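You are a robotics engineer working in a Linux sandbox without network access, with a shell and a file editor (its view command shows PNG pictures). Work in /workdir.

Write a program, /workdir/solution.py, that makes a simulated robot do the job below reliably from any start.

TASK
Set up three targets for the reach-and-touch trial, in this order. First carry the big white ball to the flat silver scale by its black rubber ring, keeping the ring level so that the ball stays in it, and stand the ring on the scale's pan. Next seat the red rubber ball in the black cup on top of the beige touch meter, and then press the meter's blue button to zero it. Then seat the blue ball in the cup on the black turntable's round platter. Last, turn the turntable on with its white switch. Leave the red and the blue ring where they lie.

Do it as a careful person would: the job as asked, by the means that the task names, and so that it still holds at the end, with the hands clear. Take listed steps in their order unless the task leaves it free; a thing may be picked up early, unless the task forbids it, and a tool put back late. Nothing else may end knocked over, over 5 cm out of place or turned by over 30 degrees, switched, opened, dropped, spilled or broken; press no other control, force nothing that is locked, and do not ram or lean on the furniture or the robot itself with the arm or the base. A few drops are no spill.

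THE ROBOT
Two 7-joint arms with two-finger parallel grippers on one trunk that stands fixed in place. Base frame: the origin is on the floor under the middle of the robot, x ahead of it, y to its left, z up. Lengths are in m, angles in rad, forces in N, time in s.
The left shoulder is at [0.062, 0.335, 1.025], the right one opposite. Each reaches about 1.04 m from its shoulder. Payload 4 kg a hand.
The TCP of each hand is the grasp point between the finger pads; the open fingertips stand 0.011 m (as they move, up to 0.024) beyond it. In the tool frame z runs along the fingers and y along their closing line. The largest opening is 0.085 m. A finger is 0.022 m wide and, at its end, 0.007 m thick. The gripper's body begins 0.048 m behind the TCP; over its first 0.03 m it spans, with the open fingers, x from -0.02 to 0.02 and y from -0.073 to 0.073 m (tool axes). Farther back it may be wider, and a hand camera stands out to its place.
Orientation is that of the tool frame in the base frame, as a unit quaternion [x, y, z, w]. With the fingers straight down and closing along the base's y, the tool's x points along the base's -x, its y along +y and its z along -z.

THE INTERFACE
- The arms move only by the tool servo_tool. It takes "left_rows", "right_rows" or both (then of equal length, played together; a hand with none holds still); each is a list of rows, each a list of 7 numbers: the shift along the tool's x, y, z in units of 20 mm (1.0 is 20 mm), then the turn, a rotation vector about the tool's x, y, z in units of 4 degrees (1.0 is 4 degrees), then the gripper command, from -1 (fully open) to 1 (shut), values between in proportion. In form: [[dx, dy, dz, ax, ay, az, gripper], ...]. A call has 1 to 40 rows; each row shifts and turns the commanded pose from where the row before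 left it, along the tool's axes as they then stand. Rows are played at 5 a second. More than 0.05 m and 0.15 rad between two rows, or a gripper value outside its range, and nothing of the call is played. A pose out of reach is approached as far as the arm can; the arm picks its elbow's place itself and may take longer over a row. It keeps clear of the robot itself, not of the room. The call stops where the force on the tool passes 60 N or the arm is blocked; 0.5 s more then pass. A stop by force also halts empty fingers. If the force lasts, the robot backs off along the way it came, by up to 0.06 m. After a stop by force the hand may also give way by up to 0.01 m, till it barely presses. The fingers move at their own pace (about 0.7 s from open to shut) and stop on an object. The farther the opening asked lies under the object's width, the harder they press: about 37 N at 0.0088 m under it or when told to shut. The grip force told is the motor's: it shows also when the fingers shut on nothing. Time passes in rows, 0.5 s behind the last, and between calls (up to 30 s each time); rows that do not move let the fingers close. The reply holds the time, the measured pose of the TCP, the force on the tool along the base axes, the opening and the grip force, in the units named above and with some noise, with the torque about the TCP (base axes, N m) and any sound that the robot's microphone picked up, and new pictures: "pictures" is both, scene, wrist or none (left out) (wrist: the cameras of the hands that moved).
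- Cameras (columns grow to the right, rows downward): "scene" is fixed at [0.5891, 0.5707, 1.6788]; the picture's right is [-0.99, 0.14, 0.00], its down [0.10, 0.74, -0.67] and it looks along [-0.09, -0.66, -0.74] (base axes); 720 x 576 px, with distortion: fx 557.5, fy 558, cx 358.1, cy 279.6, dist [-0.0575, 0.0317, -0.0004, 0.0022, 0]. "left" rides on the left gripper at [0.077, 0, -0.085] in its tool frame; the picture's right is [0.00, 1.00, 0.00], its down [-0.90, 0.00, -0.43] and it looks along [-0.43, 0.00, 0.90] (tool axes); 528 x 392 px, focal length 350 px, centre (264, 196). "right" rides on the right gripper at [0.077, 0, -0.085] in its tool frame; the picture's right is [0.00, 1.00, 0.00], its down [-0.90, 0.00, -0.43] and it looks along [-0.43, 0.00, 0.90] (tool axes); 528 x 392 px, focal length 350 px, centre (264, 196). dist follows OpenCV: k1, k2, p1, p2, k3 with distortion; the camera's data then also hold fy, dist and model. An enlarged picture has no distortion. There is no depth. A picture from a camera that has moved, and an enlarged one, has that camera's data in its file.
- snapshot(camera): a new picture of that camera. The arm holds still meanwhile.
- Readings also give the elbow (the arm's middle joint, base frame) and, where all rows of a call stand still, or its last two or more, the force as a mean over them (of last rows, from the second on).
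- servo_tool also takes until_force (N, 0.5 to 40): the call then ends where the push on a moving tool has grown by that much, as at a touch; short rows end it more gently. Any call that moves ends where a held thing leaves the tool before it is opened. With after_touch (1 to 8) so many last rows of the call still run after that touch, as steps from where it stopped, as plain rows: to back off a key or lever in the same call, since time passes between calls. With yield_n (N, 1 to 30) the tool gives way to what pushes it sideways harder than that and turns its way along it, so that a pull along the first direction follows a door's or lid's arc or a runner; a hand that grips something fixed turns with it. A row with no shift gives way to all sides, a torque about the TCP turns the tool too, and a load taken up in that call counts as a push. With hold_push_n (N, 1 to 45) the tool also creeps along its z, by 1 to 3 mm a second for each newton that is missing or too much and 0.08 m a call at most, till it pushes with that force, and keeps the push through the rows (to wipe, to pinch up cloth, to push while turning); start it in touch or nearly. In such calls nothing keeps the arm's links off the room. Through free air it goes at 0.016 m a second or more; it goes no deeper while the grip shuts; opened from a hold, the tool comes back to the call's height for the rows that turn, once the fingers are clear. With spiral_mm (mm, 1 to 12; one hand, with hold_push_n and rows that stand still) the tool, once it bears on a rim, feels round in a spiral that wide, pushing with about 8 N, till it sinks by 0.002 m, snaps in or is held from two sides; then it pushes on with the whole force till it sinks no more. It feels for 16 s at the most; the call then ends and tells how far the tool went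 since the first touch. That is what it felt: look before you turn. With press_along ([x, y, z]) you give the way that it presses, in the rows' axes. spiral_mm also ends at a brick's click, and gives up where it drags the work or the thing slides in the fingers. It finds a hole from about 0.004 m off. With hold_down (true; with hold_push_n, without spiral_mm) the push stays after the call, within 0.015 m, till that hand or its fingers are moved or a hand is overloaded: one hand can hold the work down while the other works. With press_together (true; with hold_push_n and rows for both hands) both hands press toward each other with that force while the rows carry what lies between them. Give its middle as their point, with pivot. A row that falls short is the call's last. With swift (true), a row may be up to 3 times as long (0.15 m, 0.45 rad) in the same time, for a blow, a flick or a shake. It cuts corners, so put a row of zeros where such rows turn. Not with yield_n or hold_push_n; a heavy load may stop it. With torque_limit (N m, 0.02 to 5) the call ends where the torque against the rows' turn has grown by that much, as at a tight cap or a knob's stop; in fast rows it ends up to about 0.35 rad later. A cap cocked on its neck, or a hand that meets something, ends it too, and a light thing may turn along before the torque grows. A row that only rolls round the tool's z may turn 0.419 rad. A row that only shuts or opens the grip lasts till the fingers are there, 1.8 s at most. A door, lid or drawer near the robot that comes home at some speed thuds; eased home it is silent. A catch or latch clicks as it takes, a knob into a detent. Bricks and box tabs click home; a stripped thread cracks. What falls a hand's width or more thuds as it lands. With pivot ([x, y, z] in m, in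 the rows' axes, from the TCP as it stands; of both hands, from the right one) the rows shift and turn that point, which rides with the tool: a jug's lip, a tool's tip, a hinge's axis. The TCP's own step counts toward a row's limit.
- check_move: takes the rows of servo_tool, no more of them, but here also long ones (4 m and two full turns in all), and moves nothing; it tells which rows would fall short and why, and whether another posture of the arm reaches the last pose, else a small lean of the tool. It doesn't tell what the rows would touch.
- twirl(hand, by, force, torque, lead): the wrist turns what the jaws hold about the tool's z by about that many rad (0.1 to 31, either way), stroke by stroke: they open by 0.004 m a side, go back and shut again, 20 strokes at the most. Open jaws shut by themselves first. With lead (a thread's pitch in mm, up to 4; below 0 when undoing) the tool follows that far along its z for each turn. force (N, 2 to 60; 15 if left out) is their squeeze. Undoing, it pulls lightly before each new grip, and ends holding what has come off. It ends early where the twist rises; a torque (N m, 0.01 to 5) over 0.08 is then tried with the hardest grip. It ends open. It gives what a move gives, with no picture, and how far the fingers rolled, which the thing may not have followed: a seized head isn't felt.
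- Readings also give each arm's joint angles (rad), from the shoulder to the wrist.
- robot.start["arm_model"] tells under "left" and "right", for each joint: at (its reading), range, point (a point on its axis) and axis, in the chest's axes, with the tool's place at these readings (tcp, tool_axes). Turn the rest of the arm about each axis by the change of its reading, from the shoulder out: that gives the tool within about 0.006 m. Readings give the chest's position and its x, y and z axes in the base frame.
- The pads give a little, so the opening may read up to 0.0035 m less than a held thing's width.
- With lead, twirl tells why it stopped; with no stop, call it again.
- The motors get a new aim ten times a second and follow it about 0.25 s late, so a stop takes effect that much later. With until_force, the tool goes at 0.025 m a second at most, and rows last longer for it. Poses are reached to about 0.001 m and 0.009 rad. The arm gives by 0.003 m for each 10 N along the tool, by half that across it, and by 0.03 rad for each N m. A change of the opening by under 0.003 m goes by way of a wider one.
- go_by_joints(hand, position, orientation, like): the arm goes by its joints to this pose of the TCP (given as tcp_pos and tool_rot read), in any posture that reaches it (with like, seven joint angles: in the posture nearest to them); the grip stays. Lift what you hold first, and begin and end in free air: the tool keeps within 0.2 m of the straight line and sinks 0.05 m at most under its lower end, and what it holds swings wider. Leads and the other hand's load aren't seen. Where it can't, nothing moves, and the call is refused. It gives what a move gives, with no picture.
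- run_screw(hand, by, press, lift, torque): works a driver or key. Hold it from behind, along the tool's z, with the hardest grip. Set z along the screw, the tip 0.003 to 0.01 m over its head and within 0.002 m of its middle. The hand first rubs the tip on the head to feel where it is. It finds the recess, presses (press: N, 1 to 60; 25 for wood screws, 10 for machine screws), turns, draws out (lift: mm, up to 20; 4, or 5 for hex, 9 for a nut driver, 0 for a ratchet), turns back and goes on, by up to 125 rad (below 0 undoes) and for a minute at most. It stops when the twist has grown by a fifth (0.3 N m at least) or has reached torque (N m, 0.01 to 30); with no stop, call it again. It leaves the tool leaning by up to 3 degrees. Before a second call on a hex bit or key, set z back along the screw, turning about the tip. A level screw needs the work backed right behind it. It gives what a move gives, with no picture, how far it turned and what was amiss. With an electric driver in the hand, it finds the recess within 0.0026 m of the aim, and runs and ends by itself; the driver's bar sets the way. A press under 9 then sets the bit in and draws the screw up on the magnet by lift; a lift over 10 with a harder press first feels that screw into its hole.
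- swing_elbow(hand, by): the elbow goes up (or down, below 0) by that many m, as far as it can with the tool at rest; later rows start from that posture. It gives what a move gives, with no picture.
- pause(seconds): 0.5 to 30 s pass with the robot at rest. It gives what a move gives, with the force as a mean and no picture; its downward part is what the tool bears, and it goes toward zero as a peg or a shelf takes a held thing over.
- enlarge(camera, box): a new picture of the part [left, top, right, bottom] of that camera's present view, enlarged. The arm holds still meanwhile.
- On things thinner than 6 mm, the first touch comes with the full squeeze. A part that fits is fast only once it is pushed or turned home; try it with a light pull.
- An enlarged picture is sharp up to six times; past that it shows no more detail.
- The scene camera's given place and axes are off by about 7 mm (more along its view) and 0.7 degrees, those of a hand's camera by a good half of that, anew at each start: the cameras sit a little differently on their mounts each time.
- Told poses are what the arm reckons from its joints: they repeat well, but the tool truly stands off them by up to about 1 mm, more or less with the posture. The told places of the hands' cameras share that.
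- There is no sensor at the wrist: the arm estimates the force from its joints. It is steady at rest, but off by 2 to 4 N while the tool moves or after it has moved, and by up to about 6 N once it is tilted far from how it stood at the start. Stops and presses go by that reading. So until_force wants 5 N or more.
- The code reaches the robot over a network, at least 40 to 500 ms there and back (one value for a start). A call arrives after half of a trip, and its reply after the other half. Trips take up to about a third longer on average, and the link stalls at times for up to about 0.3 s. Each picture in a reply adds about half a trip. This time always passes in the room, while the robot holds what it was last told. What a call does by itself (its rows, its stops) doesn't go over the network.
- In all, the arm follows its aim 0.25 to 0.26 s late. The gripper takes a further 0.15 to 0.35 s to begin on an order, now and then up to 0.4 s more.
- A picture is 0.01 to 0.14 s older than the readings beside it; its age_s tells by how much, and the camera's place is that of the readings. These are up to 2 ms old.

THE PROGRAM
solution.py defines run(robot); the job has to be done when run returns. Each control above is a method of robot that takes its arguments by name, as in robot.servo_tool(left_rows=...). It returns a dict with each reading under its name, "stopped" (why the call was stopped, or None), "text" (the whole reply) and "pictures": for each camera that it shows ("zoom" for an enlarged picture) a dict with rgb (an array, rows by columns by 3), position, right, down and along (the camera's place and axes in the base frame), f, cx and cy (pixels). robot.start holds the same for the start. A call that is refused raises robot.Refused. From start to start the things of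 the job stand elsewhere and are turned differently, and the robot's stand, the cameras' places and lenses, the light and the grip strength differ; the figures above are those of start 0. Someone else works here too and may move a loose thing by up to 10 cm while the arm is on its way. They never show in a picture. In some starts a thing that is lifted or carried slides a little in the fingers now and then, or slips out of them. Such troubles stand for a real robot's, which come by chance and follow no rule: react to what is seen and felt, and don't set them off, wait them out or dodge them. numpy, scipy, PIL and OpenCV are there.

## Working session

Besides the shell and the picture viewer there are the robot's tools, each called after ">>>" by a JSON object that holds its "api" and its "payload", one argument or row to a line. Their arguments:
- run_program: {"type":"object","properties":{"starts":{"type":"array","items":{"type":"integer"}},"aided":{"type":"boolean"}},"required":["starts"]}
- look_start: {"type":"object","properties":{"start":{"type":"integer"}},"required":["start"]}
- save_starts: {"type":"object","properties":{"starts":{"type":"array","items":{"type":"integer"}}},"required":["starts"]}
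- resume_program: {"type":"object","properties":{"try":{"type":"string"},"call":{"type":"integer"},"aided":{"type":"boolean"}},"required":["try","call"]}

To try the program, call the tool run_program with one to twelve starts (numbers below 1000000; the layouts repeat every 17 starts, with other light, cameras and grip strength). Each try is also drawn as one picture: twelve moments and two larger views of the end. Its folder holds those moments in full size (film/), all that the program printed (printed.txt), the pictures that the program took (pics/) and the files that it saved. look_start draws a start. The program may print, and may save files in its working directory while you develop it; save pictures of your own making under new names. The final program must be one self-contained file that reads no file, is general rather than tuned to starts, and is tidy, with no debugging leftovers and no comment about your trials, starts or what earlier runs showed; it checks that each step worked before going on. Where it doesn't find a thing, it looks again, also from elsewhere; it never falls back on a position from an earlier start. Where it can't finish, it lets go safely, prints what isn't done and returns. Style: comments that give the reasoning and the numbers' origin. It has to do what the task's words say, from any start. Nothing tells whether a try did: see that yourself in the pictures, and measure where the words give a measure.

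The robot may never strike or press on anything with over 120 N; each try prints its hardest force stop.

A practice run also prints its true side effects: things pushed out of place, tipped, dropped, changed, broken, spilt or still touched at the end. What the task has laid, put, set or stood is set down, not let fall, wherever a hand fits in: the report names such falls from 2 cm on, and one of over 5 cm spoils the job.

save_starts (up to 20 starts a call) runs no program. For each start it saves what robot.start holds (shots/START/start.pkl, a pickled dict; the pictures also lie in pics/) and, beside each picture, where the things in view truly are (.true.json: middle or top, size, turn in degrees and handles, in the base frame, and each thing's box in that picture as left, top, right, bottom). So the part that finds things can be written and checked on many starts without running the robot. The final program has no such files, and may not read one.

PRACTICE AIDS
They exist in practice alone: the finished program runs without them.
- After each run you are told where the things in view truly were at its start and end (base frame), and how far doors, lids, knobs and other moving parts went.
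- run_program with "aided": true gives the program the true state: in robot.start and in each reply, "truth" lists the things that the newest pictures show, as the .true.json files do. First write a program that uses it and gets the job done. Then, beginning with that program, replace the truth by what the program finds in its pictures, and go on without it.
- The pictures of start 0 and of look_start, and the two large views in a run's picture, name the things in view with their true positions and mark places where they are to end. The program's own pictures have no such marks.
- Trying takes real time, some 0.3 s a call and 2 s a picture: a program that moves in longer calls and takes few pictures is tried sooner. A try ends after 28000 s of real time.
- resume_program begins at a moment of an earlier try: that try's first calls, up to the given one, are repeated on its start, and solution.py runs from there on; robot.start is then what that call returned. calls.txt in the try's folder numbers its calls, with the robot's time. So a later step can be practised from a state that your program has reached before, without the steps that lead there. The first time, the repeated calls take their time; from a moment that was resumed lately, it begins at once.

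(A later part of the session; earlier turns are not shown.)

```bash
cd /workdir && cat dev/p_job.py
```

```text
# ---------------------------------------------------------------------------- the job

TRIES = 6                           # of each step

# Where the cameras go, 0.48 m over the table, until all things are found. One picture
# covers about 0.5 by 0.7 m; together they cover all that the arms reach.
STATIONS = [("left", 0.68, 0.15), ("right", 0.65, -0.16), ("right", 0.41, -0.05),
            ("left", 0.41, 0.18), ("right", 0.46, -0.36), ("left", 0.46, 0.45),
            ("right", 0.74, -0.40), ("left", 0.74, 0.42), ("right", 0.56, 0.0)]
# After a round that has missed something they all move, and glare and fingers with them.
STATION_SHIFTS = [(0, 0), (-0.06, 0.04), (-0.02, -0.06), (-0.02, 0.06), (-0.07, -0.04)]

# The ball overhangs the ring, so the fingers come from the side, as flat as the box under
# the gripper allows. Their tips stop 6 mm short of the ring's middle: 3 mm farther they
# would squeeze the ball, 3 mm less and they would slip off the ring.
RING_PITCH, RING_SHORT = 26, 0.006
# Openings asked: the first tries the 79 mm ring with some 10 N and can't squeeze the ball
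# out if it misses; the second holds it with the full force.
RING_TRY, RING_SQUEEZE = 0.070, 0.062
RING_HELD = (0.0725, 0.0785)        # openings read on the ring; more is the ball
SKIM = 0.0008                       # the fingers' lower corners over the table
ON_PAN = 0.025                      # this near the pan's middle, the whole ring is on the pan

# From the TCP to the middle of a gripped ball. The pads, which swing forward, are then centred
# on a small ball. The white one is wider than they open: their tips meet it at 0.0373 and
# hold it by friction if pressed on by 2 mm. Pressed on by 6 mm they would stay wedged on it.
DEPTH = {"white": 0.035, "red": 0.0105, "blue": 0.0105}
# Openings read on a ball that is well held. Under 83.5 mm, the white one slants too much
# at the fingertips for their friction.
BALL_HELD = {"white": (0.0835, 0.088), "red": (0.056, 0.063), "blue": (0.052, 0.059)}


def ring_pose(foot, yaw, short=RING_SHORT):
    """The pose that grips a ring standing at foot.

    The fingers are 22 mm wide, and their slanting tips meet the ring 13 mm over its foot.
    """
    axes = tool_axes(yaw, RING_PITCH)
    corner = foot + SKIM * UP - heading(yaw) * (short + 0.013 * np.tan(np.radians(RING_PITCH)))
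    return Pose(corner + 0.011 * axes[:, 0] - fingertip(0.078) * axes[:, 2], axes)


class Job:
    def __init__(self, robot):
        self.robot = robot
        self.left, self.right = Hand(robot, "left"), Hand(robot, "right")
        self.known = {}                     # each thing as it was last seen
        self.views = []                     # from the stations, each with its hand
        self.ring_home = None               # the black ring's foot where it first stood
        self.ring = None                    # where the hand last left that ring
        self.ring_set_down = False          # whether that was on the pan, and on purpose
        self.watch_yaws = cycle((-55, -80))
        self.station_shifts = deque(STATION_SHIFTS)

    def other(self, hand):
        return self.left if hand is self.right else self.right

    # ------------------------------------------------------------------------ finding

    def floor_under(self, point):
        """The device that a ball at this place lies on, if any, and the height of its foot."""
        meter, turntable, scale = (self.known[name] for name in ("meter", "turntable", "scale"))

        def over(origin, yaw, middle, half):
            away = point - offset(origin, yaw, middle)
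            return np.all(np.abs([away @ heading(yaw), away @ heading(yaw + 90)]) < half)

        floors = [(apart(point, meter.cup) < CUP_RADIUS, "meter", METER_SEAT),
                  (over(meter.cup, meter.yaw, METER_FROM_CUP, METER_HALF), "meter", METER_TOP),
                  (apart(point, turntable.cup) < CUP_RADIUS, "turntable", PLATTER_SEAT),
                  (apart(point, turntable.platter) < PLATTER_RADIUS, "turntable", PLATTER_TOP),
                  (over(turntable.platter, turntable.yaw, DECK_FROM_PLATTER, DECK_HALF),
                   "turntable", DECK_TOP),
                  (over(scale.middle, scale.yaw, [0, 0], SCALE_HALF), "scale", PAN_TOP)]
        return next(((name, z) for under, name, z in floors if under), (None, TABLE))

    def blocks(self, *but):
        """What stands on the table, for keeping clear of it; a device counts with its controls."""
        blocks = []
        for name, thing in self.known.items():
            if name in ("meter", "turntable"):
                blocks.append(Block(thing.cup, 0, [0.036, 0.036], 0))
            if name in but:
                continue
            if name == "meter":
                top = offset(at_height(thing.cup, BUTTON_TOP), thing.yaw, METER_FROM_CUP)
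                blocks.append(Block(top, thing.yaw, METER_HALF, 0))
            elif name == "turntable":
                top = offset(at_height(thing.platter, PLATTER_RIM), thing.yaw, DECK_FROM_PLATTER)
                blocks.append(Block(top, thing.yaw, DECK_HALF, 0))
            elif name == "scale":
                blocks.append(Block(thing.middle, thing.yaw, SCALE_HALF, 0))
            else:
                blocks += [Block(thing, 0, [0, 0], RADIUS[name]),
                           Block(at_height(thing, TABLE + RING_HEIGHT), 0, [0.035, 0.035], 0)]
        return blocks

    def find(self, name, view):
        """The named thing as this picture shows it, or None."""
        if name == "meter":
            return find_meter(view)
        if name == "turntable":
            return find_turntable(view)
        if name == "scale":
            return find_scale(view, self.known.get("meter"))
        floor = self.floor_under(self.known[name])[1] if name in self.known else TABLE
        if name == "white":
            return find_white_ball(view, floor)
        return find_small_ball(view, name, floor)

    def survey(self, near=None):
        """Looks from one station after another, nearest first, until every thing has a place."""
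        def missing():
            return [name for name in ("meter", "turntable", "scale", *RADIUS)
                    if name not in self.known]

        for side, x, y in sorted(STATIONS, key=lambda s: 0 if near is None else apart(s[1:], near)):
            if not missing():
                break
            hand = getattr(self, side)
            station = camera_pose(at_height(np.add((x, y), self.station_shifts[0]), TABLE), 0.48, 0)
            if apart(self.other(hand).pose.position, station.position) < 0.27:
                self.other(hand).park()
            hand.travel(station)
            view = hand.look()
            self.views.append((view, hand))
            for name in missing():
                found = self.find(name, view)
                if found is not None:
                    self.known[name] = found
        if missing():
            self.station_shifts.rotate(-1)
            raise Trouble("not found anywhere: " + ", ".join(missing()))

    def look_closely(self, hand, name):
        """A view of a ball from straight above it.

        If the ball isn't there, the hand looks again turned, and then all over the table.
        """
        misses = 0
        for _ in range(7):
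            last = self.known[name]
            view = hand.look_at(last, 0.28, 25 * (misses % 2))
            ball = self.find(name, view)
            if ball is None:
                misses += 1
                if misses % 2 == 0:
                    self.survey(near=self.known.pop(name))
                    self.other(hand).park()
                continue
            self.known[name] = ball
            if apart(ball, last) < 0.03 and self.floor_under(ball) == self.floor_under(last):
                return view
        raise Trouble(f"the {name} ball can't be made out from close by")

    def look_again(self, hand, name, sightings=None):
        """Makes sure that a ball is still in its place, and makes that place surer.

        With a list of earlier sightings, all of them together mend the camera's mount too.
        """
        view = hand.look()
        ball, last = self.find(name, view), self.known[name]
        if ball is None or apart(ball, last) > 0.02:
            raise Trouble(f"the {name} ball isn't where it was")
        floor = self.floor_under(last)[1]
        if sightings is None:
            # Known heights are surer than the ball's size: it lies low, or on a ring's rim.
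            heights = floor + RADIUS[name] + np.array([0, RING_HEIGHT])
            self.known[name] = view.slid(ball, heights[np.abs(heights - ball[2]).argmin()])
        else:
            sightings.append((view, ball))
            self.known[name] = hand.calibrate(
                sightings, floor + (WHITE_ON_RING if name == "white" else RADIUS[name]))
        return self.known[name]

    def sight(self, hand, name):
        """Two sightings of a ball in its ring, with the hand turned between them."""
        sightings = [(self.look_closely(hand, name), self.known[name])]
        ball = self.known[name]
        turned = [camera_pose(ball, 0.22, hand.yaw_to(ball) + turn * hand.arm.mirror, slope)
                  for slope in (90, 75) for turn in (-50, 50, -30, 30)]
        hand.move(next((pose for pose in turned if hand.arm.ease(pose) > 0.25), hand.pose))
        self.look_again(hand, name, sightings)
        return sightings

    def find_things(self):
        """The cameras sit up to 1 cm off their told places, which each one has to learn."""
        self.survey()
        self.sight(self.right, "red")
        self.sight(self.left, "blue")
        # A slanting view shows a cup's side wall too, so the steepest one places it best.
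        for name in ("meter", "turntable"):
            rough = self.known[name]
            view, hand = min(self.views, key=lambda seen: apart(seen[0].origin, rough.cup))
            view.remount(hand.mount)
            self.known[name] = self.find(name, view) or rough

    # ------------------------------------------------------------------------ handling

    def roomiest(self, hand, options, blocks):
        """Of options (drawback, pose, ...), the one with most room to things and joints' ends.

        2 cm and 0.4 rad are room enough, also where the hand comes and goes; with that much,
        the drawback decides.
        """
        def room(pose):
            return min(min(1, clearance(hand_spheres(there), blocks) / 0.02,
                           hand.arm.ease(there) / 0.4) for there in (pose, backed(pose, WITHDRAW)))

        best = max(options, key=lambda option: room(option[1]) - option[0])
        trace('ROOM', best[0], best[1].position, bearing(best[1].axes[:, 2]), room(best[1]))
        if room(best[1]) < 0.1:
            raise Trouble(f"there is no room for the {hand.side} hand")
        return best

    def pick_ball(self, hand, name):
        """Grips a ball from above, looking at it twice more on the way."""
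        ball, radius = self.known[name], RADIUS[name]
        # A pitch of 72 puts the camera over the ball, where a ring doesn't shift its outline.
        options = [(abs(turn) / 3600 + (72 - pitch) / 100,
                    backed(Pose(ball, tool_axes(hand.yaw_to(ball) + turn, pitch)), DEPTH[name]))
                   for turn in range(-90, 91, 15) for pitch in (72, 62, 52, 42)]
        pose = self.roomiest(hand, options, self.blocks(name, self.floor_under(ball)[0]))[1]
        hand.travel(hand.overhead(backed(pose, 0.07)))
        self.look_again(hand, name)
        hand.move(backed(pose, 0.07), 0.025)
        ball = self.look_again(hand, name)
        for deeper in (0, 0.002, 0.004):
            hand.move(backed(Pose(ball, pose.axes), DEPTH[name] - deeper),
                      within=0.001, until_force=15)
            # Asking for 8 mm under its width gives nearly the full squeeze.
            held = hand.take(name, ball, min(2 * radius, OPEN) - 0.008, BALL_HELD[name])
            trace('PICK', name, ball, hand.load.middle, hand.reading("width"), hand.reading("grasp_force"))
            if held:
                return
            hand.grip(OPEN)
        raise Trouble(f"the fingers get no hold on the {name} ball")

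    def pose_to_put(self, hand, goal):
        """The pose that has the load at the goal, as steep as the arm easily reaches."""
        for pitch in range(72, 39, -4):
            axes = tool_axes(hand.yaw_to(goal), pitch)
            pose = Pose(goal - axes @ hand.load.middle, axes)
            if hand.arm.ease(shifted(pose, 0.04 * UP)) > 0.25:
                break
        return pose

    def carry(self, hand, goal, **options):
        """Lifts the load until it clears all things by 15 mm, and takes it to the goal."""
        start, blocks = hand.pose, self.blocks(hand.load.name)
        for z in np.arange(min(SAFE, max(start.position[2], goal.position[2])), SAFE + 0.01, 0.005):
            ends = [Pose(at_height(pose.position, z), pose.axes) for pose in (start, goal)]
            way = [between(*ends, share) for share in np.linspace(0, 1, 25)]
            if all(clearance(np.vstack([hand_spheres(pose), hand.load_at(pose)]), blocks) > 0.015
                   for pose in way):
                break
        trace('CARRY z', z)
        if z > start.position[2] + 0.002:
            hand.move(ends[0], 0.01)
        hand.move(ends[1], 0.02, **options)

    def set_down(self, hand, pose, unsure):
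        """Lowers the load until it bears, within `unsure` of the pose, and lets go."""
        hand.move(shifted(pose, (unsure + 0.008) * UP), 0.01, within=0.0015)
        # The force reading wanders, so a touch counts only where there is something to touch.
        for _ in range(4):
            touched = hand.feel(UP * (pose.position[2] - unsure - 0.004 - hand.pose.position[2]))
            if not touched or hand.pose.position[2] < pose.position[2] + unsure:
                break
        trace('DOWN', touched, hand.pose.position - pose.position)
        if not touched:
            raise Trouble(f"nothing bears the {hand.side} hand's load")
        hand.release()

    def let_go(self):
        """Puts back whatever a hand still holds, and lifts both hands clear."""
        for hand in (self.left, self.right):
            try:
                if hand.holds():
                    if apart(hand.pose.position, hand.load.home.position) > 0.005:
                        self.carry(hand, shifted(hand.load.home, 0.02 * UP))
                    self.set_down(hand, hand.load.home, 0.008)
                elif hand.load is not None:
                    # A lost ball is looked for first where it fell.
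                    name = hand.load.name
                    if name in self.known:
                        self.known[name] = at_height(hand.pose.position, self.known[name][2])
                    hand.release()
                elif hand.pose.position[2] < TABLE + 0.14:
                    hand.move(backed(hand.pose, WITHDRAW), 0.01)
< truncated lines 291-306 >
...*self.known["white"], RADIUS["white"]]
        view.hide([*hand_spheres(hand.pose), ball])
        scale = find_scale(view, self.known["meter"], self.known.pop("scale"))
        if scale is None:
            raise Trouble("the scale isn't where it was")
        self.known["scale"] = scale
        return scale.pan

    def place_on_pan(self):
        """The ring's place on the pan, and the hand's yaw there.

        The hand stays on the right, out of the left camera's sight line. The pan is 6 cm
        wider than the ring, which may stand a little aside if that gives the hand room.
        """
        places = [(abs(yaw - 55) / 3600 + 25 * abs(aside),
                   self.known["scale"].pan + aside * heading(yaw + 90), yaw)
                  for yaw in range(40, 116, 5) for aside in (-0.016, -0.008, 0, 0.008, 0.016)]
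        return self.roomiest(self.right, [(drawback, ring_pose(foot, yaw), foot, yaw)
                                          for drawback, foot, yaw in places],
                             self.blocks("white", "scale"))[2:]

    def grip_ring(self, sightings):
        """Grips the ring under the white ball, and gives how far short of its middle."""
        hand = self.right
        device, floor = self.floor_under(self.known["white"])

        def look_again():
            return at_height(self.look_again(hand, "white", sightings), floor)

        # Near the yaw that it will have on the pan, the hand has little to turn on the way.
        foot = at_height(self.known["white"], floor)
        yaw = self.roomiest(hand, [(abs(yaw - 55) / 3600, ring_pose(foot, yaw), yaw)
                                   for yaw in range(-45, 116, 5)], self.blocks("white", device))[2]
        hand.travel(hand.overhead(ring_pose(foot, yaw, 0.06)))
        hand.move(shifted(ring_pose(look_again(), yaw, 0.06), 0.07 * UP), 0.025)
        # The grip's height must be right to a millimetre, so feel for the table beside the
        # ring. Open fingers are shorter than gripping ones and touch it 2 mm lower.
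        beside = ring_pose(look_again(), yaw, WITHDRAW)
        hand.move(shifted(beside, 0.004 * UP), until_force=15)
        touched = hand.feel(-0.011 * UP)
        level = touched * np.clip(hand.pose.position[2] - beside.position[2] + 0.002, -0.002, 0.002)
        trace('LEVEL', level)
        hand.move(shifted(beside, (level + 0.002) * UP))
        foot = look_again() + level * UP
        if self.ring_home is None:
            self.ring_home = foot

        short = RING_SHORT
        for _ in range(4):
            hand.move(ring_pose(foot, yaw, short), 0.008, within=0.0007)
            held = hand.take("white", self.known["white"], RING_TRY, RING_HELD)
            trace('RING', short, hand.pose.position - ring_pose(foot, yaw, short).position, hand.reading("width"), hand.reading("grasp_force"))
            if held:
                hand.grip(RING_SQUEEZE)
                return short
            short += 0.004 if hand.reading("width") > RING_HELD[1] else -0.003
            hand.grip(OPEN)
        raise Trouble("the fingers get no hold on the ring")

    def carry_ring(self, sightings):
        """The right camera sees little but the ball, so the left one watches the scale."""
        hand = self.right
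        pan = self.watch_scale()
        place = self.place_on_pan()
        short = self.grip_ring(sightings)
        for _ in range(4):
            put = ring_pose(*place, short)
            # Should the ring slip out, the ball lands in the hand's way. So the hand goes
            # slowly, and stops at a push well over the 6 N that the reading may be off.
            self.carry(hand, shifted(put, 0.02 * UP), until_force=15)
            if apart(self.watch_scale(), pan) < 0.01:
                hand.move(shifted(put, 0.02 * UP), 0.012)
                if apart(self.watch_scale(), pan) < 0.01:
                    break
            pan, place = self.known["scale"].pan, self.place_on_pan()
        else:
            raise Trouble("the scale doesn't stay in its place")
        self.set_down(hand, put, 0.005)
        self.ring, self.ring_set_down = place[0], True
        self.known["white"] = self.ring + WHITE_ON_RING * UP

    def find_ring(self):
        """Places the ring that the white ball has left; False if the ball hides it wholly."""
        hand, ball, floor = self.right, self.known["white"], self.floor_under(self.ring)[1]
        # The camera peers past the ball, first from the side where the ring was left.
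        for turn in (0, 120, -120):
            spot = at_height(self.ring, floor) + 0.04 * heading(bearing(self.ring - ball) + turn)
            view = hand.look_at(spot, 0.32)
            rings = [ring for ring in find_rings(view, floor, self.ring, ball)
                     if all(apart(ring, self.known[name]) > 0.04 for name in ("red", "blue"))]
            trace('RINGS', ball, rings)
            if rings:
                floor = self.floor_under(rings[0])[1]
                self.ring = at_height(view.slid(rings[0], floor + RING_HEIGHT / 2), floor)
                return True
        if on_rim(ball, floor):
            raise Trouble("the ring under the white ball can't be made out")
        return False

    def take_ring_home(self):
        """Grips the empty ring's wall from above, with one finger in its hollow."""
        hand, foot = self.right, self.ring
        # The wall is 14 mm thick. The fingertips slant: their low corners stay 2 mm over its
        # foot, and what meets the wall lies 6 mm behind their middle.
        tips = [Pose(offset(foot + 0.0055 * UP, yaw, [0.006, side * (RING_RADIUS - 0.007)]),
                     tool_axes(yaw, 72))
                for yaw in hand.yaw_to(foot) + np.array([0, -30, 30, -60, 60]) for side in (-1, 1)]
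        pose = self.roomiest(hand, [(0, backed(tip, fingertip(0.014))) for tip in tips],
                             self.blocks(self.floor_under(foot)[0]))[1]
        hand.travel(backed(pose, WITHDRAW))
        hand.grip(0.05)
        hand.move(pose, until_force=15)
        held = hand.take("ring", foot, 0.004, (0.007, 0.022))
        trace('WALL', hand.reading("width"), hand.reading("grasp_force"))
        if not held:
            raise Trouble("the fingers get no hold on the empty ring")
        put = self.pose_to_put(hand, self.ring_home)
        try:
            self.carry(hand, shifted(put, 0.02 * UP))
            self.set_down(hand, put, 0.005)
        finally:
            self.ring = hand.pose.position
        if not self.find_ring():
            raise Trouble("the empty ring isn't seen where it was put")

    def put_ball_back(self):
        """After a slip the white ball may lie beside its ring or on its rim: puts it back in."""
        hand = self.right
        self.left.park()
        self.look_closely(hand, "white")
        if not self.find_ring():
            return
        # Where the ring has fallen, the fingers may get no room beside it for the next grip.
        ball, places = self.known["white"], (self.ring_home, self.known["scale"].pan)
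        if (min(apart(self.ring, place) for place in places) > ON_PAN
                and apart(ball, self.ring) > 0.06 and apart(ball, self.ring_home) > 0.1):
            self.take_ring_home()
        self.pick_ball(hand, "white")
        # Feeling for the seat would wedge the ball, so the hand stops 4 mm over it.
        seat = self.ring + WHITE_ON_RING * UP
        put = self.pose_to_put(hand, seat + 0.004 * UP)
        self.carry(hand, shifted(put, 0.025 * UP))
        hand.move(put, until_force=10)
        hand.release()
        self.known["white"] = seat
        self.look_again(hand, "white")

    def weigh_white_ball(self):
        self.survey()
        if self.ring is not None:
            self.put_ball_back()
        if not self.ring_set_down or apart(self.known["white"], self.known["scale"].pan) > ON_PAN:
            sightings = self.sight(self.right, "white")
            self.face_scale()
            try:
                self.carry_ring(sightings)
            finally:
                if self.right.load is not None:
                    self.ring, self.ring_set_down = self.right.pose.position, False
        else:
            self.face_scale()
        self.right.rise()

        expected, pan = self.known["white"], self.watch_scale()
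        # Against the polished pan the ball's edge may be the brighter or the darker side.
        view = self.left.look()
        ball, support = fit_outline(view, view.light, expected, RADIUS["white"], True, 0,
                                    (0.25, 0.12, 0.06))
        trace('ONPAN', support, ball - expected, ball - pan)
        if support < 0.45 or abs(ball[2] - expected[2]) > 0.03:
            raise Trouble("the white ball isn't seen where it was put")
        self.known["white"] = view.slid(ball, expected[2])
        if apart(self.known["white"], pan) > ON_PAN:
            raise Trouble("the white ball isn't on the pan")

    # ------------------------------------------------------------------------ small balls

    def seat_ball(self, hand, name, device, rim, seat):
        radius = RADIUS[name]
        self.survey()
        self.other(hand).park()
        self.look_closely(hand, name)
        cup = self.known[device].cup
        if apart(self.known[name], cup) < 0.015:
            return
        self.pick_ball(hand, name)
        # 6 cm short of the cup, the camera sees it over the ball.
        put = self.pose_to_put(hand, at_height(cup, seat + radius))
        self.carry(hand, shifted(put, 0.035 * UP - 0.06 * heading(hand.yaw_to(cup))))
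        view, load = hand.look(), hand.load_at(hand.pose)
        ball, support = fit_outline(view, view.tint(name), load[:3], radius, True, 1,
                                    (0.35, 0.15, 0.06))
        view.hide([[*ball, load[3]]])
        cups = find_cups(view, rim, cup, 0.03)
        if support < 0.45 or not cups:
            raise Trouble(f"the {name} ball and its cup aren't both seen")
        # The ball may have slid in the fingers: the picture tells how far sideways, and the
        # touch will tell how far down.
        goal = at_height(cups[0], seat + radius)
        put = shifted(hand.pose, goal - view.slid(ball, load[2]))
        trace('CUP', cup, cups[0], ball - load[:3], support)
        hand.move(shifted(put, 0.035 * UP), 0.02)
        self.set_down(hand, put, 0.012)

        self.known[name] = goal
        hand.move(backed(hand.pose, 0.06))
        if apart(self.look_again(hand, name), goal) > 0.012:
            raise Trouble(f"the {name} ball isn't seen in the cup")
        trace('SEATED', self.known[name] - goal)

    def seat_red_ball(self):
        self.seat_ball(self.right, "red", "meter", METER_RIM, METER_SEAT)

    def seat_blue_ball(self):
        self.seat_ball(self.left, "blue", "turntable", PLATTER_RIM, PLATTER_SEAT)

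    # ------------------------------------------------------------------------ controls

    def zero_meter(self):
        hand, rough = self.right, self.known["meter"].button
        for turn in (0, 25, -25):
            buttons = [button for button in find_buttons(hand.look_at(rough, 0.24, turn))
                       if apart(button, rough) < 0.025]
            if buttons:
                break
        else:
            raise Trouble("the zero button isn't seen from close by")
        trace('BUTTON', rough, buttons)
        # The shut fingers lean a little, for reach. Their lowest edge, 11 mm off the tool's
        # axis, comes down 2 mm before the button's middle.
        axes = tool_axes(hand.yaw_to(rough), 78)
        touch = Pose(buttons[0] - fingertip(0) * axes[:, 2] + 0.009 * axes[:, 0], axes)
        hand.grip(0)
        hand.move(shifted(touch, 0.008 * UP), 0.02, within=0.0015)
        # The button sinks 4 mm under a few N and clicks near the bottom.
        hand.feel(-0.018 * UP, force=10)
        clicked = "click" in hand.reply["text"]
        trace('PRESS', clicked, hand.pose.position - touch.position)
        hand.move(shifted(touch, 0.03 * UP))
        hand.grip(OPEN)
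        if not clicked:
            raise Trouble("the zero button didn't click")

    def platter_turns(self):
        """Whether the blue ball goes round the platter's middle, as it does in its cup."""
        hand, platter = self.left, self.known["turntable"].platter
        views = [hand.look_at(platter, 0.32)]
        self.robot.pause(seconds=0.7)
        views.append(hand.look())
        balls = [find_small_ball(view, "blue", PLATTER_SEAT) for view in views]
        trace('TURNS', balls, platter)
        if any(ball is None or abs(apart(ball, platter) - CUP_ORBIT) > 0.02 for ball in balls):
            raise Trouble("the blue ball isn't seen on the platter")
        return apart(*balls) > 0.006

    def switch_on(self):
        hand, turntable = self.left, self.known["turntable"]
        for turn in (0, 25, -25):
            pivot = find_switch(hand.look_at(turntable.switch, 0.24, turn),
                                turntable.switch, turntable.yaw)
            if pivot is not None:
                break
        else:
            raise Trouble("the white switch isn't seen from close by")
        trace('SWITCH', turntable.switch, pivot)
        # The lever leans 14 mm forward and stands 18 mm high. The shut fingers come down
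        # 28 mm before its pivot, to 10 mm over the lid, and push it back.
        backward, axes = heading(turntable.yaw), tool_axes(turntable.yaw, 82)
        corner = pivot - 0.028 * backward + 0.01 * UP
        ready = Pose(corner - fingertip(0) * axes[:, 2] - 0.011 * axes[:, 0], axes)
        hand.grip(0)
        hand.move(shifted(ready, 0.03 * UP))
        hand.move(ready, within=0.0015, until_force=15)
        hand.feel(0.033 * backward, force=10)
        trace('PUSH', "click" in hand.reply["text"], hand.pose.position - ready.position)
        hand.move(shifted(ready, 0.01 * backward + 0.03 * UP), 0.015)
        hand.grip(OPEN)
        if not self.platter_turns():
            raise Trouble("the platter doesn't turn")
        hand.park()


def run(robot):
    job = Job(robot)
    steps = [("find the things", job.find_things),
             ("stand the white ball's ring on the scale", job.weigh_white_ball),
             ("seat the red ball on the meter", job.seat_red_ball),
             ("zero the meter", job.zero_meter),
             ("seat the blue ball on the turntable", job.seat_blue_ball),
             ("switch the turntable on", job.switch_on)]
    for number, (name, step) in enumerate(steps):
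        # Each try of a step begins with empty hands and a fresh look.
        for _ in range(TRIES):
            try:
                step()
                print(f"Done: {name}")
                break
            except (Trouble, robot.Refused) as trouble:
                print(f"Trying to {name}: {trouble}")
                job.let_go()
        else:
            print("Not done: " + "; ".join(name for name, _ in steps[number:]))
            return
```

```bash
cd /workdir && cat dev/p_arm.py
```

```text
# ---------------------------------------------------------------------------- moving

OPEN = 0.085
CAMERA = np.array([0.077, 0, -0.085])       # in the tool's axes
CAMERA_TILT = 25.4                          # it looks this much steeper than the fingers
# The TCP's height for free travel: go_by_joints may sink 0.05 m under it, and the fingers
# then still pass 0.04 m over the highest thing, the red ball on the meter.
SAFE = TABLE + 0.24
WITHDRAW = 0.045                            # back along the fingers, this frees them of a thing
# Joint angles with the elbow up and out, well off the straight-up upper arm where the
# shoulder would have to spin round. The two arms' joints are mirror images of each other.
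EASY_POSTURE = np.array([-0.3, 0.8, -0.7, 1.4, 0.3, 1.0, 0.0])
EASY_WEIGHT = np.array([0.3, 1.0, 0.6, 0.0, 0.3, 0.6, 0.3])

# The open hand and the wrist as spheres in the tool's axes: x, y, z and radius.
HAND_SPHERES = np.array(
    [[0, side * y, z, radius] for side in (-1, 1) for y, z, radius in
     ((0.046, 0.002, 0.011), (0.05, -0.025, 0.013), (0.053, -0.06, 0.02))]
    + [[0, 0, -0.07, 0.03], [-0.032, 0, -0.1, 0.025], [*CAMERA, 0.03]]
    + [[0, 0, z, 0.047] for z in np.arange(-0.11, -0.32, -0.04)])

Pose = namedtuple("Pose", "position axes")
# An upright box on the table, given by the middle of its top, and all that lies within
# `rounding` of it. With no width, that makes a ball on a post.
Block = namedtuple("Block", "top yaw half rounding")
# A held thing: the pose at which it was gripped, and its middle in the tool's axes.
Load = namedtuple("Load", "name home middle")


def tool_axes(yaw, pitch):
    """Fingers pointing toward yaw and pitch under level, with the camera on top."""
    sine, cosine = np.sin(np.radians(pitch)), np.cos(np.radians(pitch))
    x, z = heading(yaw) * sine + UP * cosine, heading(yaw) * cosine - UP * sine
    return np.column_stack([x, np.cross(z, x), z])


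def shifted(pose, shift):
    return Pose(pose.position + shift, pose.axes)


def backed(pose, distance):
    return shifted(pose, -distance * pose.axes[:, 2])


def between(a, b, share):
    turn = Rotation.from_matrix(a.axes.T @ b.axes).as_rotvec()
    return Pose(a.position + share * (b.position - a.position),
                a.axes @ Rotation.from_rotvec(share * turn).as_matrix())


def camera_pose(target, distance, yaw, slope=90):
    """The pose from which the hand's camera looks down this slope at the target."""
    axes = tool_axes(yaw, slope - CAMERA_TILT)
    return Pose(target - distance * tool_axes(yaw, slope)[:, 2] - axes @ CAMERA, axes)


def hand_spheres(pose):
    centres = pose.position + HAND_SPHERES[:, :3] @ pose.axes.T
    return np.column_stack([centres, HAND_SPHERES[:, 3]])


def clearance(spheres, blocks):
    """The least gap between the spheres and the blocks; below 0 they overlap."""
    gaps = [1.0]
    for block in blocks:
        local = (spheres[:, :3] - block.top) @ Rotation.from_euler(
            "z", block.yaw, degrees=True).as_matrix()
        local[:, :2] = np.abs(local[:, :2]) - block.half
        outside = np.linalg.norm(np.maximum(local, 0), axis=1)
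        gaps.append(np.min(outside - block.rounding - spheres[:, 3]))
    return min(gaps)


def fingertip(opening):
    """How far the fingertips stand beyond the TCP: they swing forward as they shut.

    An arc of the fingers' 0.0575 m links, from 0.011 when open to 0.024 when shut.
    """
    return np.sqrt(0.0575 ** 2 - (opening / 2 - 0.0055) ** 2) - 0.033


class Arm:
    """The arm's geometry, to choose postures and to tell how easy a pose is."""

    def __init__(self, start, side):
        model = start["arm_model"][side]
        self.mirror = 1 if side == "right" else -1
        self.zero, self.range = np.array(model["at"]), np.array(model["range"])
        self.points = np.array(model["point"]) + start["chest position"]
        self.directions = np.array(model["axis"])
        self.tool = Pose(np.array(model["tcp"]) + start["chest position"],
                         np.array(model["tool_axes"]).T)
        self.shoulder = self.points[1]

    def forward(self, joints):
        """The tool's pose, and its Jacobian."""
        turns = Rotation.from_rotvec(self.directions * (joints - self.zero)[:, None]).as_matrix()
        axes, shift, points, directions = np.eye(3), np.zeros(3), [], []
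        for point, direction, turn in zip(self.points, self.directions, turns):
            points.append(axes @ point + shift)
            directions.append(axes @ direction)
            shift, axes = shift + axes @ (point - turn @ point), axes @ turn
        position = axes @ self.tool.position + shift
        jacobian = np.hstack([np.cross(directions, position - np.array(points)), directions]).T
        return Pose(position, axes @ self.tool.axes), jacobian

    def posture(self, pose):
        """The joint angles nearest to the easy posture that reach the pose, or None."""
        joints = EASY_POSTURE.copy()
        for step in range(80):
            now, jacobian = self.forward(joints)
            error = np.r_[pose.position - now.position,
                          Rotation.from_matrix(pose.axes @ now.axes.T).as_rotvec()]
            pull = 0.4 * EASY_WEIGHT * (EASY_POSTURE - joints) * (step < 65)
            change = pull + jacobian.T @ np.linalg.solve(
                jacobian @ jacobian.T + 1e-4 * np.eye(6), error - jacobian @ pull)
            joints = np.clip(joints + change / max(1, np.abs(change).max() / 0.3), *self.range.T)
        return joints if np.abs(error).max() < 0.001 else None

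    def ease(self, pose):
        """How far (rad) the joints stay from their ends at this pose; -1 if out of reach."""
        joints = self.posture(pose)
        if joints is None:
            return -1
        # An elbow bent by under 0.3 rad has next to no reach left.
        return min(np.min(joints - self.range[:, 0]), np.min(self.range[:, 1] - joints),
                   joints[3] - 0.3)


class Hand:
    """One arm with its gripper and camera. A move that doesn't arrive raises Trouble."""

    def __init__(self, robot, side):
        self.robot, self.side = robot, side
        self.arm = Arm(robot.start, side)
        self.reply = robot.start
        self.opening = OPEN                 # as asked of the fingers
        self.load = None
        self.balance = None                 # the table's colour as this camera shows it
        self.mount = np.zeros(6)            # the camera's shift and turn off its told place

    def reading(self, name):
        return self.reply[f"{self.side}_{name}"]

    @property
    def pose(self):
        return Pose(np.array(self.reading("tcp_pos")),
                    Rotation.from_quat(self.reading("tool_rot")).as_matrix())

    def holds(self):
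        """Fingers that are asked for an opening press only while something is between."""
        return self.load is not None and self.reading("grasp_force") > 3

    def load_at(self, pose):
        """A sphere round the load with the hand at this pose, 5 mm wider for its sliding."""
        if not self.holds():
            raise Trouble(f"the {self.side} hand has lost its load")
        radius = RADIUS.get(self.load.name, RING_RADIUS)
        return np.r_[pose.position + pose.axes @ self.load.middle, radius + 0.005]

    def look(self):
        picture = self.robot.snapshot(camera=self.side)["pictures"][self.side]
        if self.balance is None:
            # The first picture shows mostly the grey table, which so becomes (1, 1, 1).
            upper = picture["rgb"][:FINGER_PIXELS[:, 1].min()].reshape(-1, 3)
            self.balance = np.median(upper, axis=0).astype("f") + 4
        return View(picture, self.balance, self.mount)

    def rows(self, pose, step):
        """servo_tool's rows for the straight line from the present pose to this one."""
        start = self.pose
        shift = pose.position - start.position
        turn = Rotation.from_matrix(start.axes.T @ pose.axes).as_rotvec()
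        count = int(max(np.linalg.norm(shift) / step, np.linalg.norm(turn) / (4 * step))) + 1
        return [[*(shift @ between(start, pose, row / count).axes / count / 0.02).tolist(),
                 *(np.degrees(turn) / count / 4).tolist(), float(1 - 2 * self.opening / OPEN)]
                for row in range(count)]

    def play(self, rows, **options):
        """Plays the rows, and gives the reason if they were stopped."""
        for first in range(0, len(rows), 40):
            self.reply = self.robot.servo_tool(
                **{f"{self.side}_rows": rows[first:first + 40]}, **options)
            if self.reply["stopped"] or "out of reach" in self.reply["text"]:
                return self.reply["stopped"] or "the pose is out of reach"
        return None

    def move(self, pose, step=0.03, within=0.003, **options):
        """A straight move at `step` a row, mended until it is within that of the pose."""
        for _ in range(3):
            stopped = self.play(self.rows(pose, step), **options)
            if stopped:
                raise Trouble(f"the {self.side} hand was stopped: {stopped}")
            miss = np.linalg.norm(self.pose.position - pose.position)
            if miss < within:
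                return
        if miss > 0.003:
            raise Trouble(f"the {self.side} hand stays {miss:.3f} m off its aim")

    def feel(self, shift, force=5):
        """Creeps by that shift, and tells whether a touch ended it."""
        stopped = self.play(self.rows(shifted(self.pose, shift), 0.001), until_force=force)
        if stopped and "force on the tool changed" not in stopped:
            raise Trouble(f"the {self.side} hand was stopped: {stopped}")
        return bool(stopped)

    def grip(self, opening):
        self.opening = opening
        self.play(self.rows(self.pose, 1))

    def take(self, name, middle, opening, widths):
        """Shuts the fingers, and tells whether they press on something of such a width."""
        self.grip(opening)
        self.load = Load(name, self.pose, (middle - self.pose.position) @ self.pose.axes)
        return widths[0] < self.reading("width") < widths[1] and self.reading("grasp_force") > 6

    def release(self):
        """Opens the fingers, and draws them back the way they point."""
        self.grip(OPEN)
        self.load = None
        self.move(backed(self.pose, WITHDRAW), 0.01)

    def overhead(self, pose):
        """The pose raised to the safe height, and drawn in as far as the arm's reach asks."""
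        high = shifted(pose, UP * max(0, SAFE - pose.position[2]))
        nearer = (shifted(high, -way * heading(self.yaw_to(pose.position)))
                  for way in np.arange(0, 0.15, 0.02))
        return next((there for there in nearer if self.arm.ease(there) > 0.1), high)

    def rise(self):
        if self.pose.position[2] < SAFE - 0.01:
            self.move(self.overhead(self.pose))

    def travel(self, pose):
        """Goes anywhere: up, across by the joints into an easy posture, and down."""
        high = self.overhead(pose)
        joints = self.arm.posture(high)
        if joints is None:
            raise Trouble(f"the {self.side} hand can't reach {pose.position.round(2)}")
        self.rise()
        aim = dict(hand=self.side, position=high.position.tolist(), like=joints.tolist(),
                   orientation=Rotation.from_matrix(high.axes).as_quat().tolist())
        try:
            self.reply = self.robot.go_by_joints(**aim)
        except self.robot.Refused:
            # Higher up and nearer the aim, the joints have more room to find a way.
            trace('REFUSED')
            self.move(shifted(between(self.pose, high, 0.5), 0.05 * UP))
            self.reply = self.robot.go_by_joints(**aim)
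        if self.reply["stopped"]:
            raise Trouble(f"the {self.side} arm was stopped: {self.reply['stopped']}")
        if np.linalg.norm(high.position - pose.position) > 0.001:
            self.move(pose)

    def park(self):
        """High up on its own side, out of the other hand's way."""
        place = np.array([0.55, -0.45 * self.arm.mirror, SAFE + 0.06])
        if apart(self.pose.position, place) > 0.05:
            self.travel(Pose(place, tool_axes(0, 65)))

    def yaw_to(self, point):
        return bearing(point - self.arm.shoulder)

    def look_at(self, point, distance, turn=0):
        """A picture of the point from straight above, or as nearly so as the arm reaches."""
        for slope in (90, 80, 70, 60, 50):
            pose = camera_pose(point, distance, self.yaw_to(point) + turn, slope)
            if self.arm.ease(shifted(pose, UP * max(0, SAFE - pose.position[2]))) > 0.1:
                break
        self.travel(pose)
        return self.look()

    def calibrate(self, sightings, height):
        """Finds the camera's mount from views of one point, and gives that point.

        Each sighting is a view and the point as placed by it. A mount's error turns with
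        the hand while the point stays, which tells the two apart. The weights are the
        spreads to be expected: for the mount 3.5 mm across its view, 6 mm along it and 0.35
        degrees; for a sighting 0.6 mm across it and more along it; 1 mm for the known height.
        """
        def misfit(unknown):
            shift, turn, point = unknown.reshape(3, 3)
            parts = [shift / [0.0035, 0.0035, 0.006], turn / 0.006, [(point[2] - height) / 0.001]]
            for view, seen in sightings:
                sight = (seen - view.origin) @ view.axes
                miss = ((point - view.told_origin) @ view.told_axes
                        - shift - sight - np.cross(turn, sight))
                along = sight * (miss @ sight) / (sight @ sight)
                parts += [(miss - along) / 0.0006, along / (0.0006 + 0.03 * sight @ sight)]
            return np.concatenate(parts)

        fit = least_squares(misfit, np.r_[np.zeros(6), sightings[0][1]], x_scale=0.001)
        trace('CAL', fit.x[6:], fit.x[:6], round(fit.cost, 1))
        # A sound fit leaves a cost of a few units; far more means that the point has moved.
        if fit.cost > 25:
            raise Trouble("the views don't agree")
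        self.mount = fit.x[:6]
        return fit.x[6:]
```

```bash
cd /workdir && cat dev/p_see.py
```

```text
# ---------------------------------------------------------------------------- seeing

# The left finger in its camera's picture when open, with 15 px for the mount's error.
FINGER_PIXELS = np.array([[0, 300], [80, 238], [165, 238], [165, 335], [130, 392], [0, 392]])
# How large a thing may seem, to a camera that is up to 2 cm off its told height.
SIZES = np.linspace(0.96, 1.04, 5)

Scale = namedtuple("Scale", "middle yaw pan")
Meter = namedtuple("Meter", "cup button yaw")
Turntable = namedtuple("Turntable", "platter cup switch yaw")


class View:
    """A hand camera's picture. Pixels that fingers or other things hide are NaN."""

    def __init__(self, picture, balance, mount):
        self.focal = picture["f"]
        self.middle = np.array([picture["cx"], picture["cy"]]) - 0.5
        self.told_origin = np.array(picture["position"])
        self.told_axes = np.column_stack([picture[k] for k in ("right", "down", "along")])
        self.remount(mount)
        # A little blur against the grain; the added 4 keeps ratios of dark pixels calm.
        self.rgb = (cv2.GaussianBlur(picture["rgb"].astype("f"), (0, 0), 0.8) + 4) / balance
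        fingers = np.zeros(self.rgb.shape[:2], np.uint8)
        cv2.fillPoly(fingers, [FINGER_PIXELS], 1)
        self.rgb[(fingers | fingers[:, ::-1]) > 0] = np.nan

    def remount(self, mount):
        self.origin = self.told_origin + self.told_axes @ mount[:3]
        self.axes = self.told_axes @ Rotation.from_rotvec(mount[3:]).as_matrix()

    @property
    def light(self):
        """The log of the brightness, so that differences don't depend on the exposure."""
        return np.log(self.rgb.mean(axis=2))

    @property
    def detail(self):
        """How far each pixel stands out from those round it, as print does."""
        light = self.light
        return np.abs(light - cv2.GaussianBlur(light, (0, 0), 2))

    def tint(self, colour):
        """How far red or blue stands out: 0 for grey, 1 for the pure colour."""
        red, green, blue = np.moveaxis(self.rgb, 2, 0)
        if colour == "red":
            return 1 - np.maximum(green, blue) / red
        return 1 - (red + green) / (2 * blue)

    def pixels(self, points):
        local = (points - self.origin) @ self.axes
        return self.middle + self.focal * local[..., :2] / np.maximum(local[..., 2:], 1e-3)

    def sample(self, image, points):
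        where = self.pixels(points).astype("f")
        rows = where.reshape(-1, where.shape[-2], 2)
        values = cv2.remap(image, rows, None, cv2.INTER_LINEAR, borderValue=np.nan)
        return values.reshape(where.shape[:-1])

    def grid(self, near, half, cell, z, yaw=0):
        """A square of points at height z, laid out along a thing's axes."""
        steps = np.arange(-half, half + cell / 2, cell)
        local = np.stack(np.meshgrid(steps, steps, indexing="ij"), axis=-1)
        return offset(at_height(near, z), yaw, local)

    def slid(self, point, z):
        """The point at height z that lies on the same line of sight."""
        sight = point - self.origin
        return self.origin + sight * (z - self.origin[2]) / sight[2]

    def aim(self, z):
        """The point at height z in the middle of the picture."""
        return self.slid(self.origin + self.axes[:, 2], z)

    def hide(self, spheres):
        for *centre, radius in spheres:
            corners = self.pixels(self.outline(np.array(centre), radius, solid=True))
            cv2.fillPoly(self.rgb, [corners.astype(np.int32)], (np.nan,) * 3)

    def outline(self, centres, radius, solid, count=24):
        """Points round level discs, or round the silhouettes of balls if solid."""
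        turn = np.linspace(0, 2 * np.pi, count, endpoint=False)[:, None]
        centres = centres[..., None, :]
        if not solid:
            return centres + radius * np.hstack([np.cos(turn), np.sin(turn), 0 * turn])
        sight = centres - self.origin
        distance = np.linalg.norm(sight, axis=-1, keepdims=True)
        across = np.cross(sight, self.axes[:, 0])
        across /= np.linalg.norm(across, axis=-1, keepdims=True)
        rim = across * np.cos(turn) + np.cross(sight / distance, across) * np.sin(turn)
        return centres + rim * radius / np.sqrt(np.maximum(1 - (radius / distance) ** 2, 0.1))


def mean_of_seen(values, least):
    """The mean over the last axis, or -1 where less than that share of it is seen."""
    seen = np.isfinite(values)
    mean = np.nansum(values, axis=-1) / np.maximum(seen.sum(axis=-1), 1)
    return np.where(seen.mean(axis=-1) >= least, mean, -1)


def fit_outline(view, image, guess, radius, solid, sign, bands=(0.12, 0.07, 0.04)):
    """Fits a level disc or a ball of known radius to the edges near a guess.

    sign is 1 for a thing brighter than what lies round it, -1 for a darker one and 0 for
    either. Gives the centre and the share of the seen outline that edges bear out.
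    """
    centre = np.array(guess, float)
    for band in bands:
        sizes = radius * (1 + np.linspace(-band, band, 41))
        rings = np.array([view.outline(centre, size, solid, 72) for size in sizes])
        pixel = np.linalg.norm(centre - view.origin) / view.focal
        fall = -np.gradient(view.sample(image, rings), sizes / pixel, axis=0)
        fall = sign * fall if sign else np.abs(fall)
        seen = np.flatnonzero(np.isfinite(fall).all(axis=0))
        # The grain makes steps of about 1 % a pixel; a true edge makes several.
        sharp = seen[fall[:, seen].max(axis=0) > 0.015]
        if len(sharp) < 20:
            return centre, 0.0
        rays = rings[fall[:, sharp].argmax(axis=0), sharp] - view.origin
        rays /= np.linalg.norm(rays, axis=1, keepdims=True)

        def misses(step):
            place = centre + step
            if solid:
                away = np.cross(rays, place - view.origin)
            else:
                away = view.origin + rays * (place[2] - view.origin[2]) / rays[:, 2:] - place
            return (np.linalg.norm(away, axis=1) - radius) / pixel

        # Solving for a step from zero makes the solver set out by millimetres, not by metres.
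        fit = least_squares(misses, np.zeros(3), loss="cauchy", x_scale=0.002)
        centre = centre + fit.x
    return centre, np.sum(np.abs(fit.fun) < 1.2) / len(seen)


def find_round(view, z, radius, solid, contrast, near=None, within=0.45, least=0.6, clear=0.85):
    """All discs or balls of this size at about this height, the clearest first.

    They are brighter than what lies round them by the contrast, or darker if it is below 0.
    `least` of the outline has to be in view, and `clear` of that has to show the contrast.
    """
    places = view.grid(view.aim(z) if near is None else near, within, radius / 9, z)
    light = view.light
    inside = view.sample(light, view.outline(places, 0.87 * radius, solid))
    outside = view.sample(light, view.outline(places, 1.13 * radius, solid))
    # All directions that have the contrast count alike: a few strong ones are no circle.
    score = mean_of_seen(np.clip((inside - outside) / contrast, -1, 1), least)
    found = []
    while score.max() > clear:
        own = np.linalg.norm(places - places[score == score.max()][0], axis=-1) < radius
        guess = places[own & (score > score.max() - 0.04)].mean(axis=0)
        centre, support = fit_outline(view, light, guess, radius, solid, np.sign(contrast))
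        # A ball's distance follows from its size in the picture, to within some 3 %. A disc
        # shows its side wall too, so its known height is the better guide.
        slack = 0.015 + (0.04 if solid else 0.09) * (view.origin[2] - z)
        if support > 0.45 and abs(centre[2] - z) < slack:
            found.append(centre if solid else view.slid(centre, z))
        score[own] = -1
    return found


def find_white_ball(view, floor):
    """The bright ball that is smooth: grain makes a detail of up to 0.01, print one of 0.05."""
    for ball in find_round(view, floor + WHITE_ON_RING, RADIUS["white"], True, 0.2):
        face = np.vstack([view.outline(ball, radius, True) for radius in (0.01, 0.02, 0.03)])
        if mean_of_seen(view.sample(view.detail, face), 0.3) < 0.02:
            return ball
    return None


def find_rings(view, floor, near, ball):
    """The ring that the white ball has left: under the ball if that lies on its rim.

    There a third of the ring shows, dark in the ball's shade. In the open most of it shows,
    but it shines and is only a tenth darker than the table.
    """
    view.hide([[*ball, RADIUS["white"] + 0.003]])
    search = (-0.15, ball, 0.04, 0.33) if on_rim(ball, floor) else (-0.07, near, 0.15, 0.7)
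    return find_round(view, floor + RING_HEIGHT / 2, RING_RADIUS, False, *search)


def on_rim(ball, floor):
    """On the ring's rim, the white ball lies 12 mm higher than in its hollow."""
    return abs(ball[2] - floor - RING_HEIGHT - RADIUS["white"]) < 0.006


def patches(view, colour, z, least_tint):
    """The coloured patches of a picture, laid on height z: middle, area and girth.

    The girth is the radius of the largest circle in the patch, and the middle is that
    circle's. So a ball is told from an empty ring, even where the two touch.
    """
    cell = 0.001
    places = view.grid(view.aim(z), min(0.4, view.origin[2] - z), cell, z)
    tint = view.sample(view.tint(colour), places)
    mask = (tint > least_tint).astype(np.uint8)
    # Glints and seams leave gaps of a few mm.
    mask = cv2.morphologyEx(mask, cv2.MORPH_CLOSE, cv2.getStructuringElement(2, (9, 9)))
    depth = cv2.distanceTransform(mask, cv2.DIST_L2, cv2.DIST_MASK_PRECISE) * cell
    count, labels, stats, _ = cv2.connectedComponentsWithStats(mask)
    for label in range(1, count):
        area = stats[label, cv2.CC_STAT_AREA] * cell ** 2
        if area > 1e-4:
            own = np.where(labels == label, depth, 0)
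            yield places[own >= own.max() - cell].mean(axis=0), area, own.max()


def find_small_ball(view, colour, floor):
    """The middle of the red or blue ball. Nothing else of its colour is half as thick."""
    radius = RADIUS[colour]
    thick = [(girth, middle) for middle, _, girth in patches(view, colour, floor + radius, 0.25)
             if 0.75 * radius < girth < 2 * radius]
    if not thick:
        return None
    girth, middle = max(thick, key=lambda patch: patch[0])
    if girth > 1.15 * radius:
        # The patch is as wide as the ring round the ball, so its middle is that of the ring.
        middle = at_height(view.slid(middle, floor + 0.011), middle[2])
    return middle


def find_buttons(view):
    """Blue patches that have the zero button's size; glare leaves it only a pale tint."""
    return [middle for middle, area, girth in patches(view, "blue", BUTTON_TOP, 0.14)
            if 0.6 < area / BUTTON_SIDE ** 2 < 2.2 and girth > 0.35 * BUTTON_SIDE]


def find_cups(view, rim, near=None, within=0.45):
    return find_round(view, rim, CUP_RADIUS, False, -0.2, near, within)


def find_meter(view):
    """The meter is the black cup that has a blue button at the right distance."""
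    for button in find_buttons(view):
        for cup in find_cups(view, METER_RIM, button, 0.16):
            if abs(apart(cup, button) - np.linalg.norm(BUTTON_FROM_CUP)) < 0.012:
                return Meter(cup, button, bearing(button - cup) - bearing(BUTTON_FROM_CUP))
    return None


def find_switch(view, near, yaw):
    """The pivot of the white lever that stands out from the black lid near this place."""
    places = view.grid(near, 0.03, 0.0005, DECK_TOP + 0.008, yaw)
    light = view.sample(view.light, places)
    # The lever and its foot show as 24 x 14 mm; lettering, screws and glints are thinner.
    white = (light > np.nanmedian(light) + 0.35).astype(np.uint8)
    white = cv2.morphologyEx(white, cv2.MORPH_OPEN, np.ones((13, 13), np.uint8))
    count, labels = cv2.connectedComponents(white)
    blots = [places[labels == label] for label in range(1, count)]
    middles = [blot.mean(axis=0) for blot in blots if 1e-4 < len(blot) * 0.0005 ** 2 < 6e-4]
    # While it is off, the lever leans forward, which puts the blot 4 mm before the pivot.
    pivots = [at_height(middle, DECK_TOP) + 0.004 * heading(yaw) for middle in middles]
    return min((p for p in pivots if apart(p, near) < 0.02),
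               key=lambda p: apart(p, near), default=None)


def find_turntable(view):
    """A bright platter with a cup on it; the display on the lid tells where its front is."""
    yaws = np.arange(-180, 180, 0.5)
    edge = np.array([[x, y] for x in (-1, 1) for y in np.linspace(-0.9, 0.9, 10)]
                    + [[x, y] for x in (-0.5, 0, 0.5) for y in (-1, 1)])
    margin = 0.003 * np.where(np.abs(edge) == 1, edge, 0)
    # The cup takes up or hides as much as a quarter of the platter's outline.
    for platter in find_round(view, PLATTER_TOP, PLATTER_RADIUS, False, 0.2, clear=0.65):
        lid, light, score = at_height(platter, DECK_TOP), view.light, -1
        for size in SIZES:
            inside, outside = (view.sample(light, np.array([offset(
                lid, yaw, size * DISPLAY_FROM_PLATTER + edge * DISPLAY_HALF + side * margin)
                for yaw in yaws])) for side in (-1, 1))
            score = np.maximum(score, mean_of_seen(np.clip((inside - outside) / 0.4, -1, 1), 0.7))
        if score.max() < 0.5:
            continue
        yaw = bearing(sum(heading(yaw) for yaw in yaws[score > score.max() - 0.05]))
        cups = [cup for cup in find_cups(view, PLATTER_RIM, platter, 0.06)
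                if abs(apart(cup, platter) - CUP_ORBIT) < 0.008]
        if cups:
            return Turntable(platter, cups[0], offset(lid, yaw, SWITCH_FROM_PLATTER), yaw)
    return None


def score_scale(flat, cell):
    """For each cell of a level map, how well four edges frame a scale centred on it.

    Edges are the only sure sign, as the polished top shows anything from white to grey.
    """
    half = np.round(SCALE_HALF / cell).astype(int)
    length, width = 2 * half - 15                       # without the rounded corners
    steps = [np.abs(np.gradient(flat, axis=axis)) for axis in (0, 1)]
    shares = []
    for axis, side in enumerate([(width, 1), (1, length)]):
        # The share of a side that shows an edge running the right way. The less of it is
        # seen, the nearer that share is taken to a half.
        edges = np.clip((steps[axis] - steps[1 - axis]) / 0.04, 0, 1)
        shares.append((cv2.blur(np.nan_to_num(edges), side) + 0.1)
                      / (cv2.blur(np.isfinite(edges).astype("f"), side) + 0.2))
    score = 0
    for size in SIZES:
        sides = [np.roll(shares[axis], round(way * size * SCALE_HALF[axis] / cell), axis)
                 for axis in (0, 1) for way in (-1, 1)]
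        score = np.maximum(score, 0.75 * np.mean(sides, axis=0) + 0.25 * np.min(sides, axis=0))
    # Within the edges the top is smooth, and on the whole no darker than the table.
    rough, seen, level = (cv2.blur(np.nan_to_num(image).astype("f"), (width, length))
                          for image in (np.maximum(*steps) > 0.1, np.isfinite(flat), flat))
    inside = np.zeros(flat.shape, bool)
    inside[half[0]:-half[0], half[1]:-half[1]] = True
    return np.where(inside & (seen > 0.4) & (level > -0.2), score - rough, 0)


def find_scale(view, meter, before=None):
    """The scale, anywhere in the picture or near where it was before."""
    if meter is None:
        return None
    cell, light = 0.002, view.light
    near, half = (view.aim(PAN_TOP), 0.36) if before is None else (before.middle, 0.25)
    yaws = np.arange(-90, 90, 2) if before is None else before.yaw + np.arange(-40, 41, 2)
    # The meter's top has much the same outline, so it is left out.
    meter_middle = offset(at_height(meter.cup, PAN_TOP), meter.yaw, METER_FROM_CUP)
    matches = []
    for yaw in yaws:
        places = view.grid(near, half, cell, PAN_TOP, yaw)
        score = score_scale(view.sample(light, places), cell)
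        score[np.linalg.norm(places - meter_middle, axis=-1) < 0.13] = 0
        matches.append((score.max(), places[score == score.max()][0], yaw))
    score, middle, yaw = max(matches, key=lambda match: match[0])
    trace('SCALE', round(float(score), 2), middle, yaw)
    # The whole scale scores 0.75 to 0.9; partly hidden by the other hand, 0.65 or more.
    if score < (0.7 if before is None else 0.6):
        return None
    if before is None:
        # The front is the end with the sharp print of the display and the tare button. That
        # has a detail of 0.1, or half of it in glare. The maker's name at the back has up to
        # 0.04, which is also granted to an end that isn't in view.
        front, back = (max(mean_of_seen(view.sample(view.detail, view.grid(
            offset(middle, facing, spot), 0.01, 0.001, PAN_TOP).reshape(-1, 3)), 0.8)
            for spot in SCALE_PRINT) for facing in (yaw, yaw + 180))
        lesser = min(front, back) if min(front, back) >= 0 else 0.04
        if max(front, back) < max(0.045, 1.5 * lesser):
            return None
        yaw += 180 * (back > front)
    return Scale(middle, yaw, offset(middle, yaw, PAN_FROM_SCALE))
```

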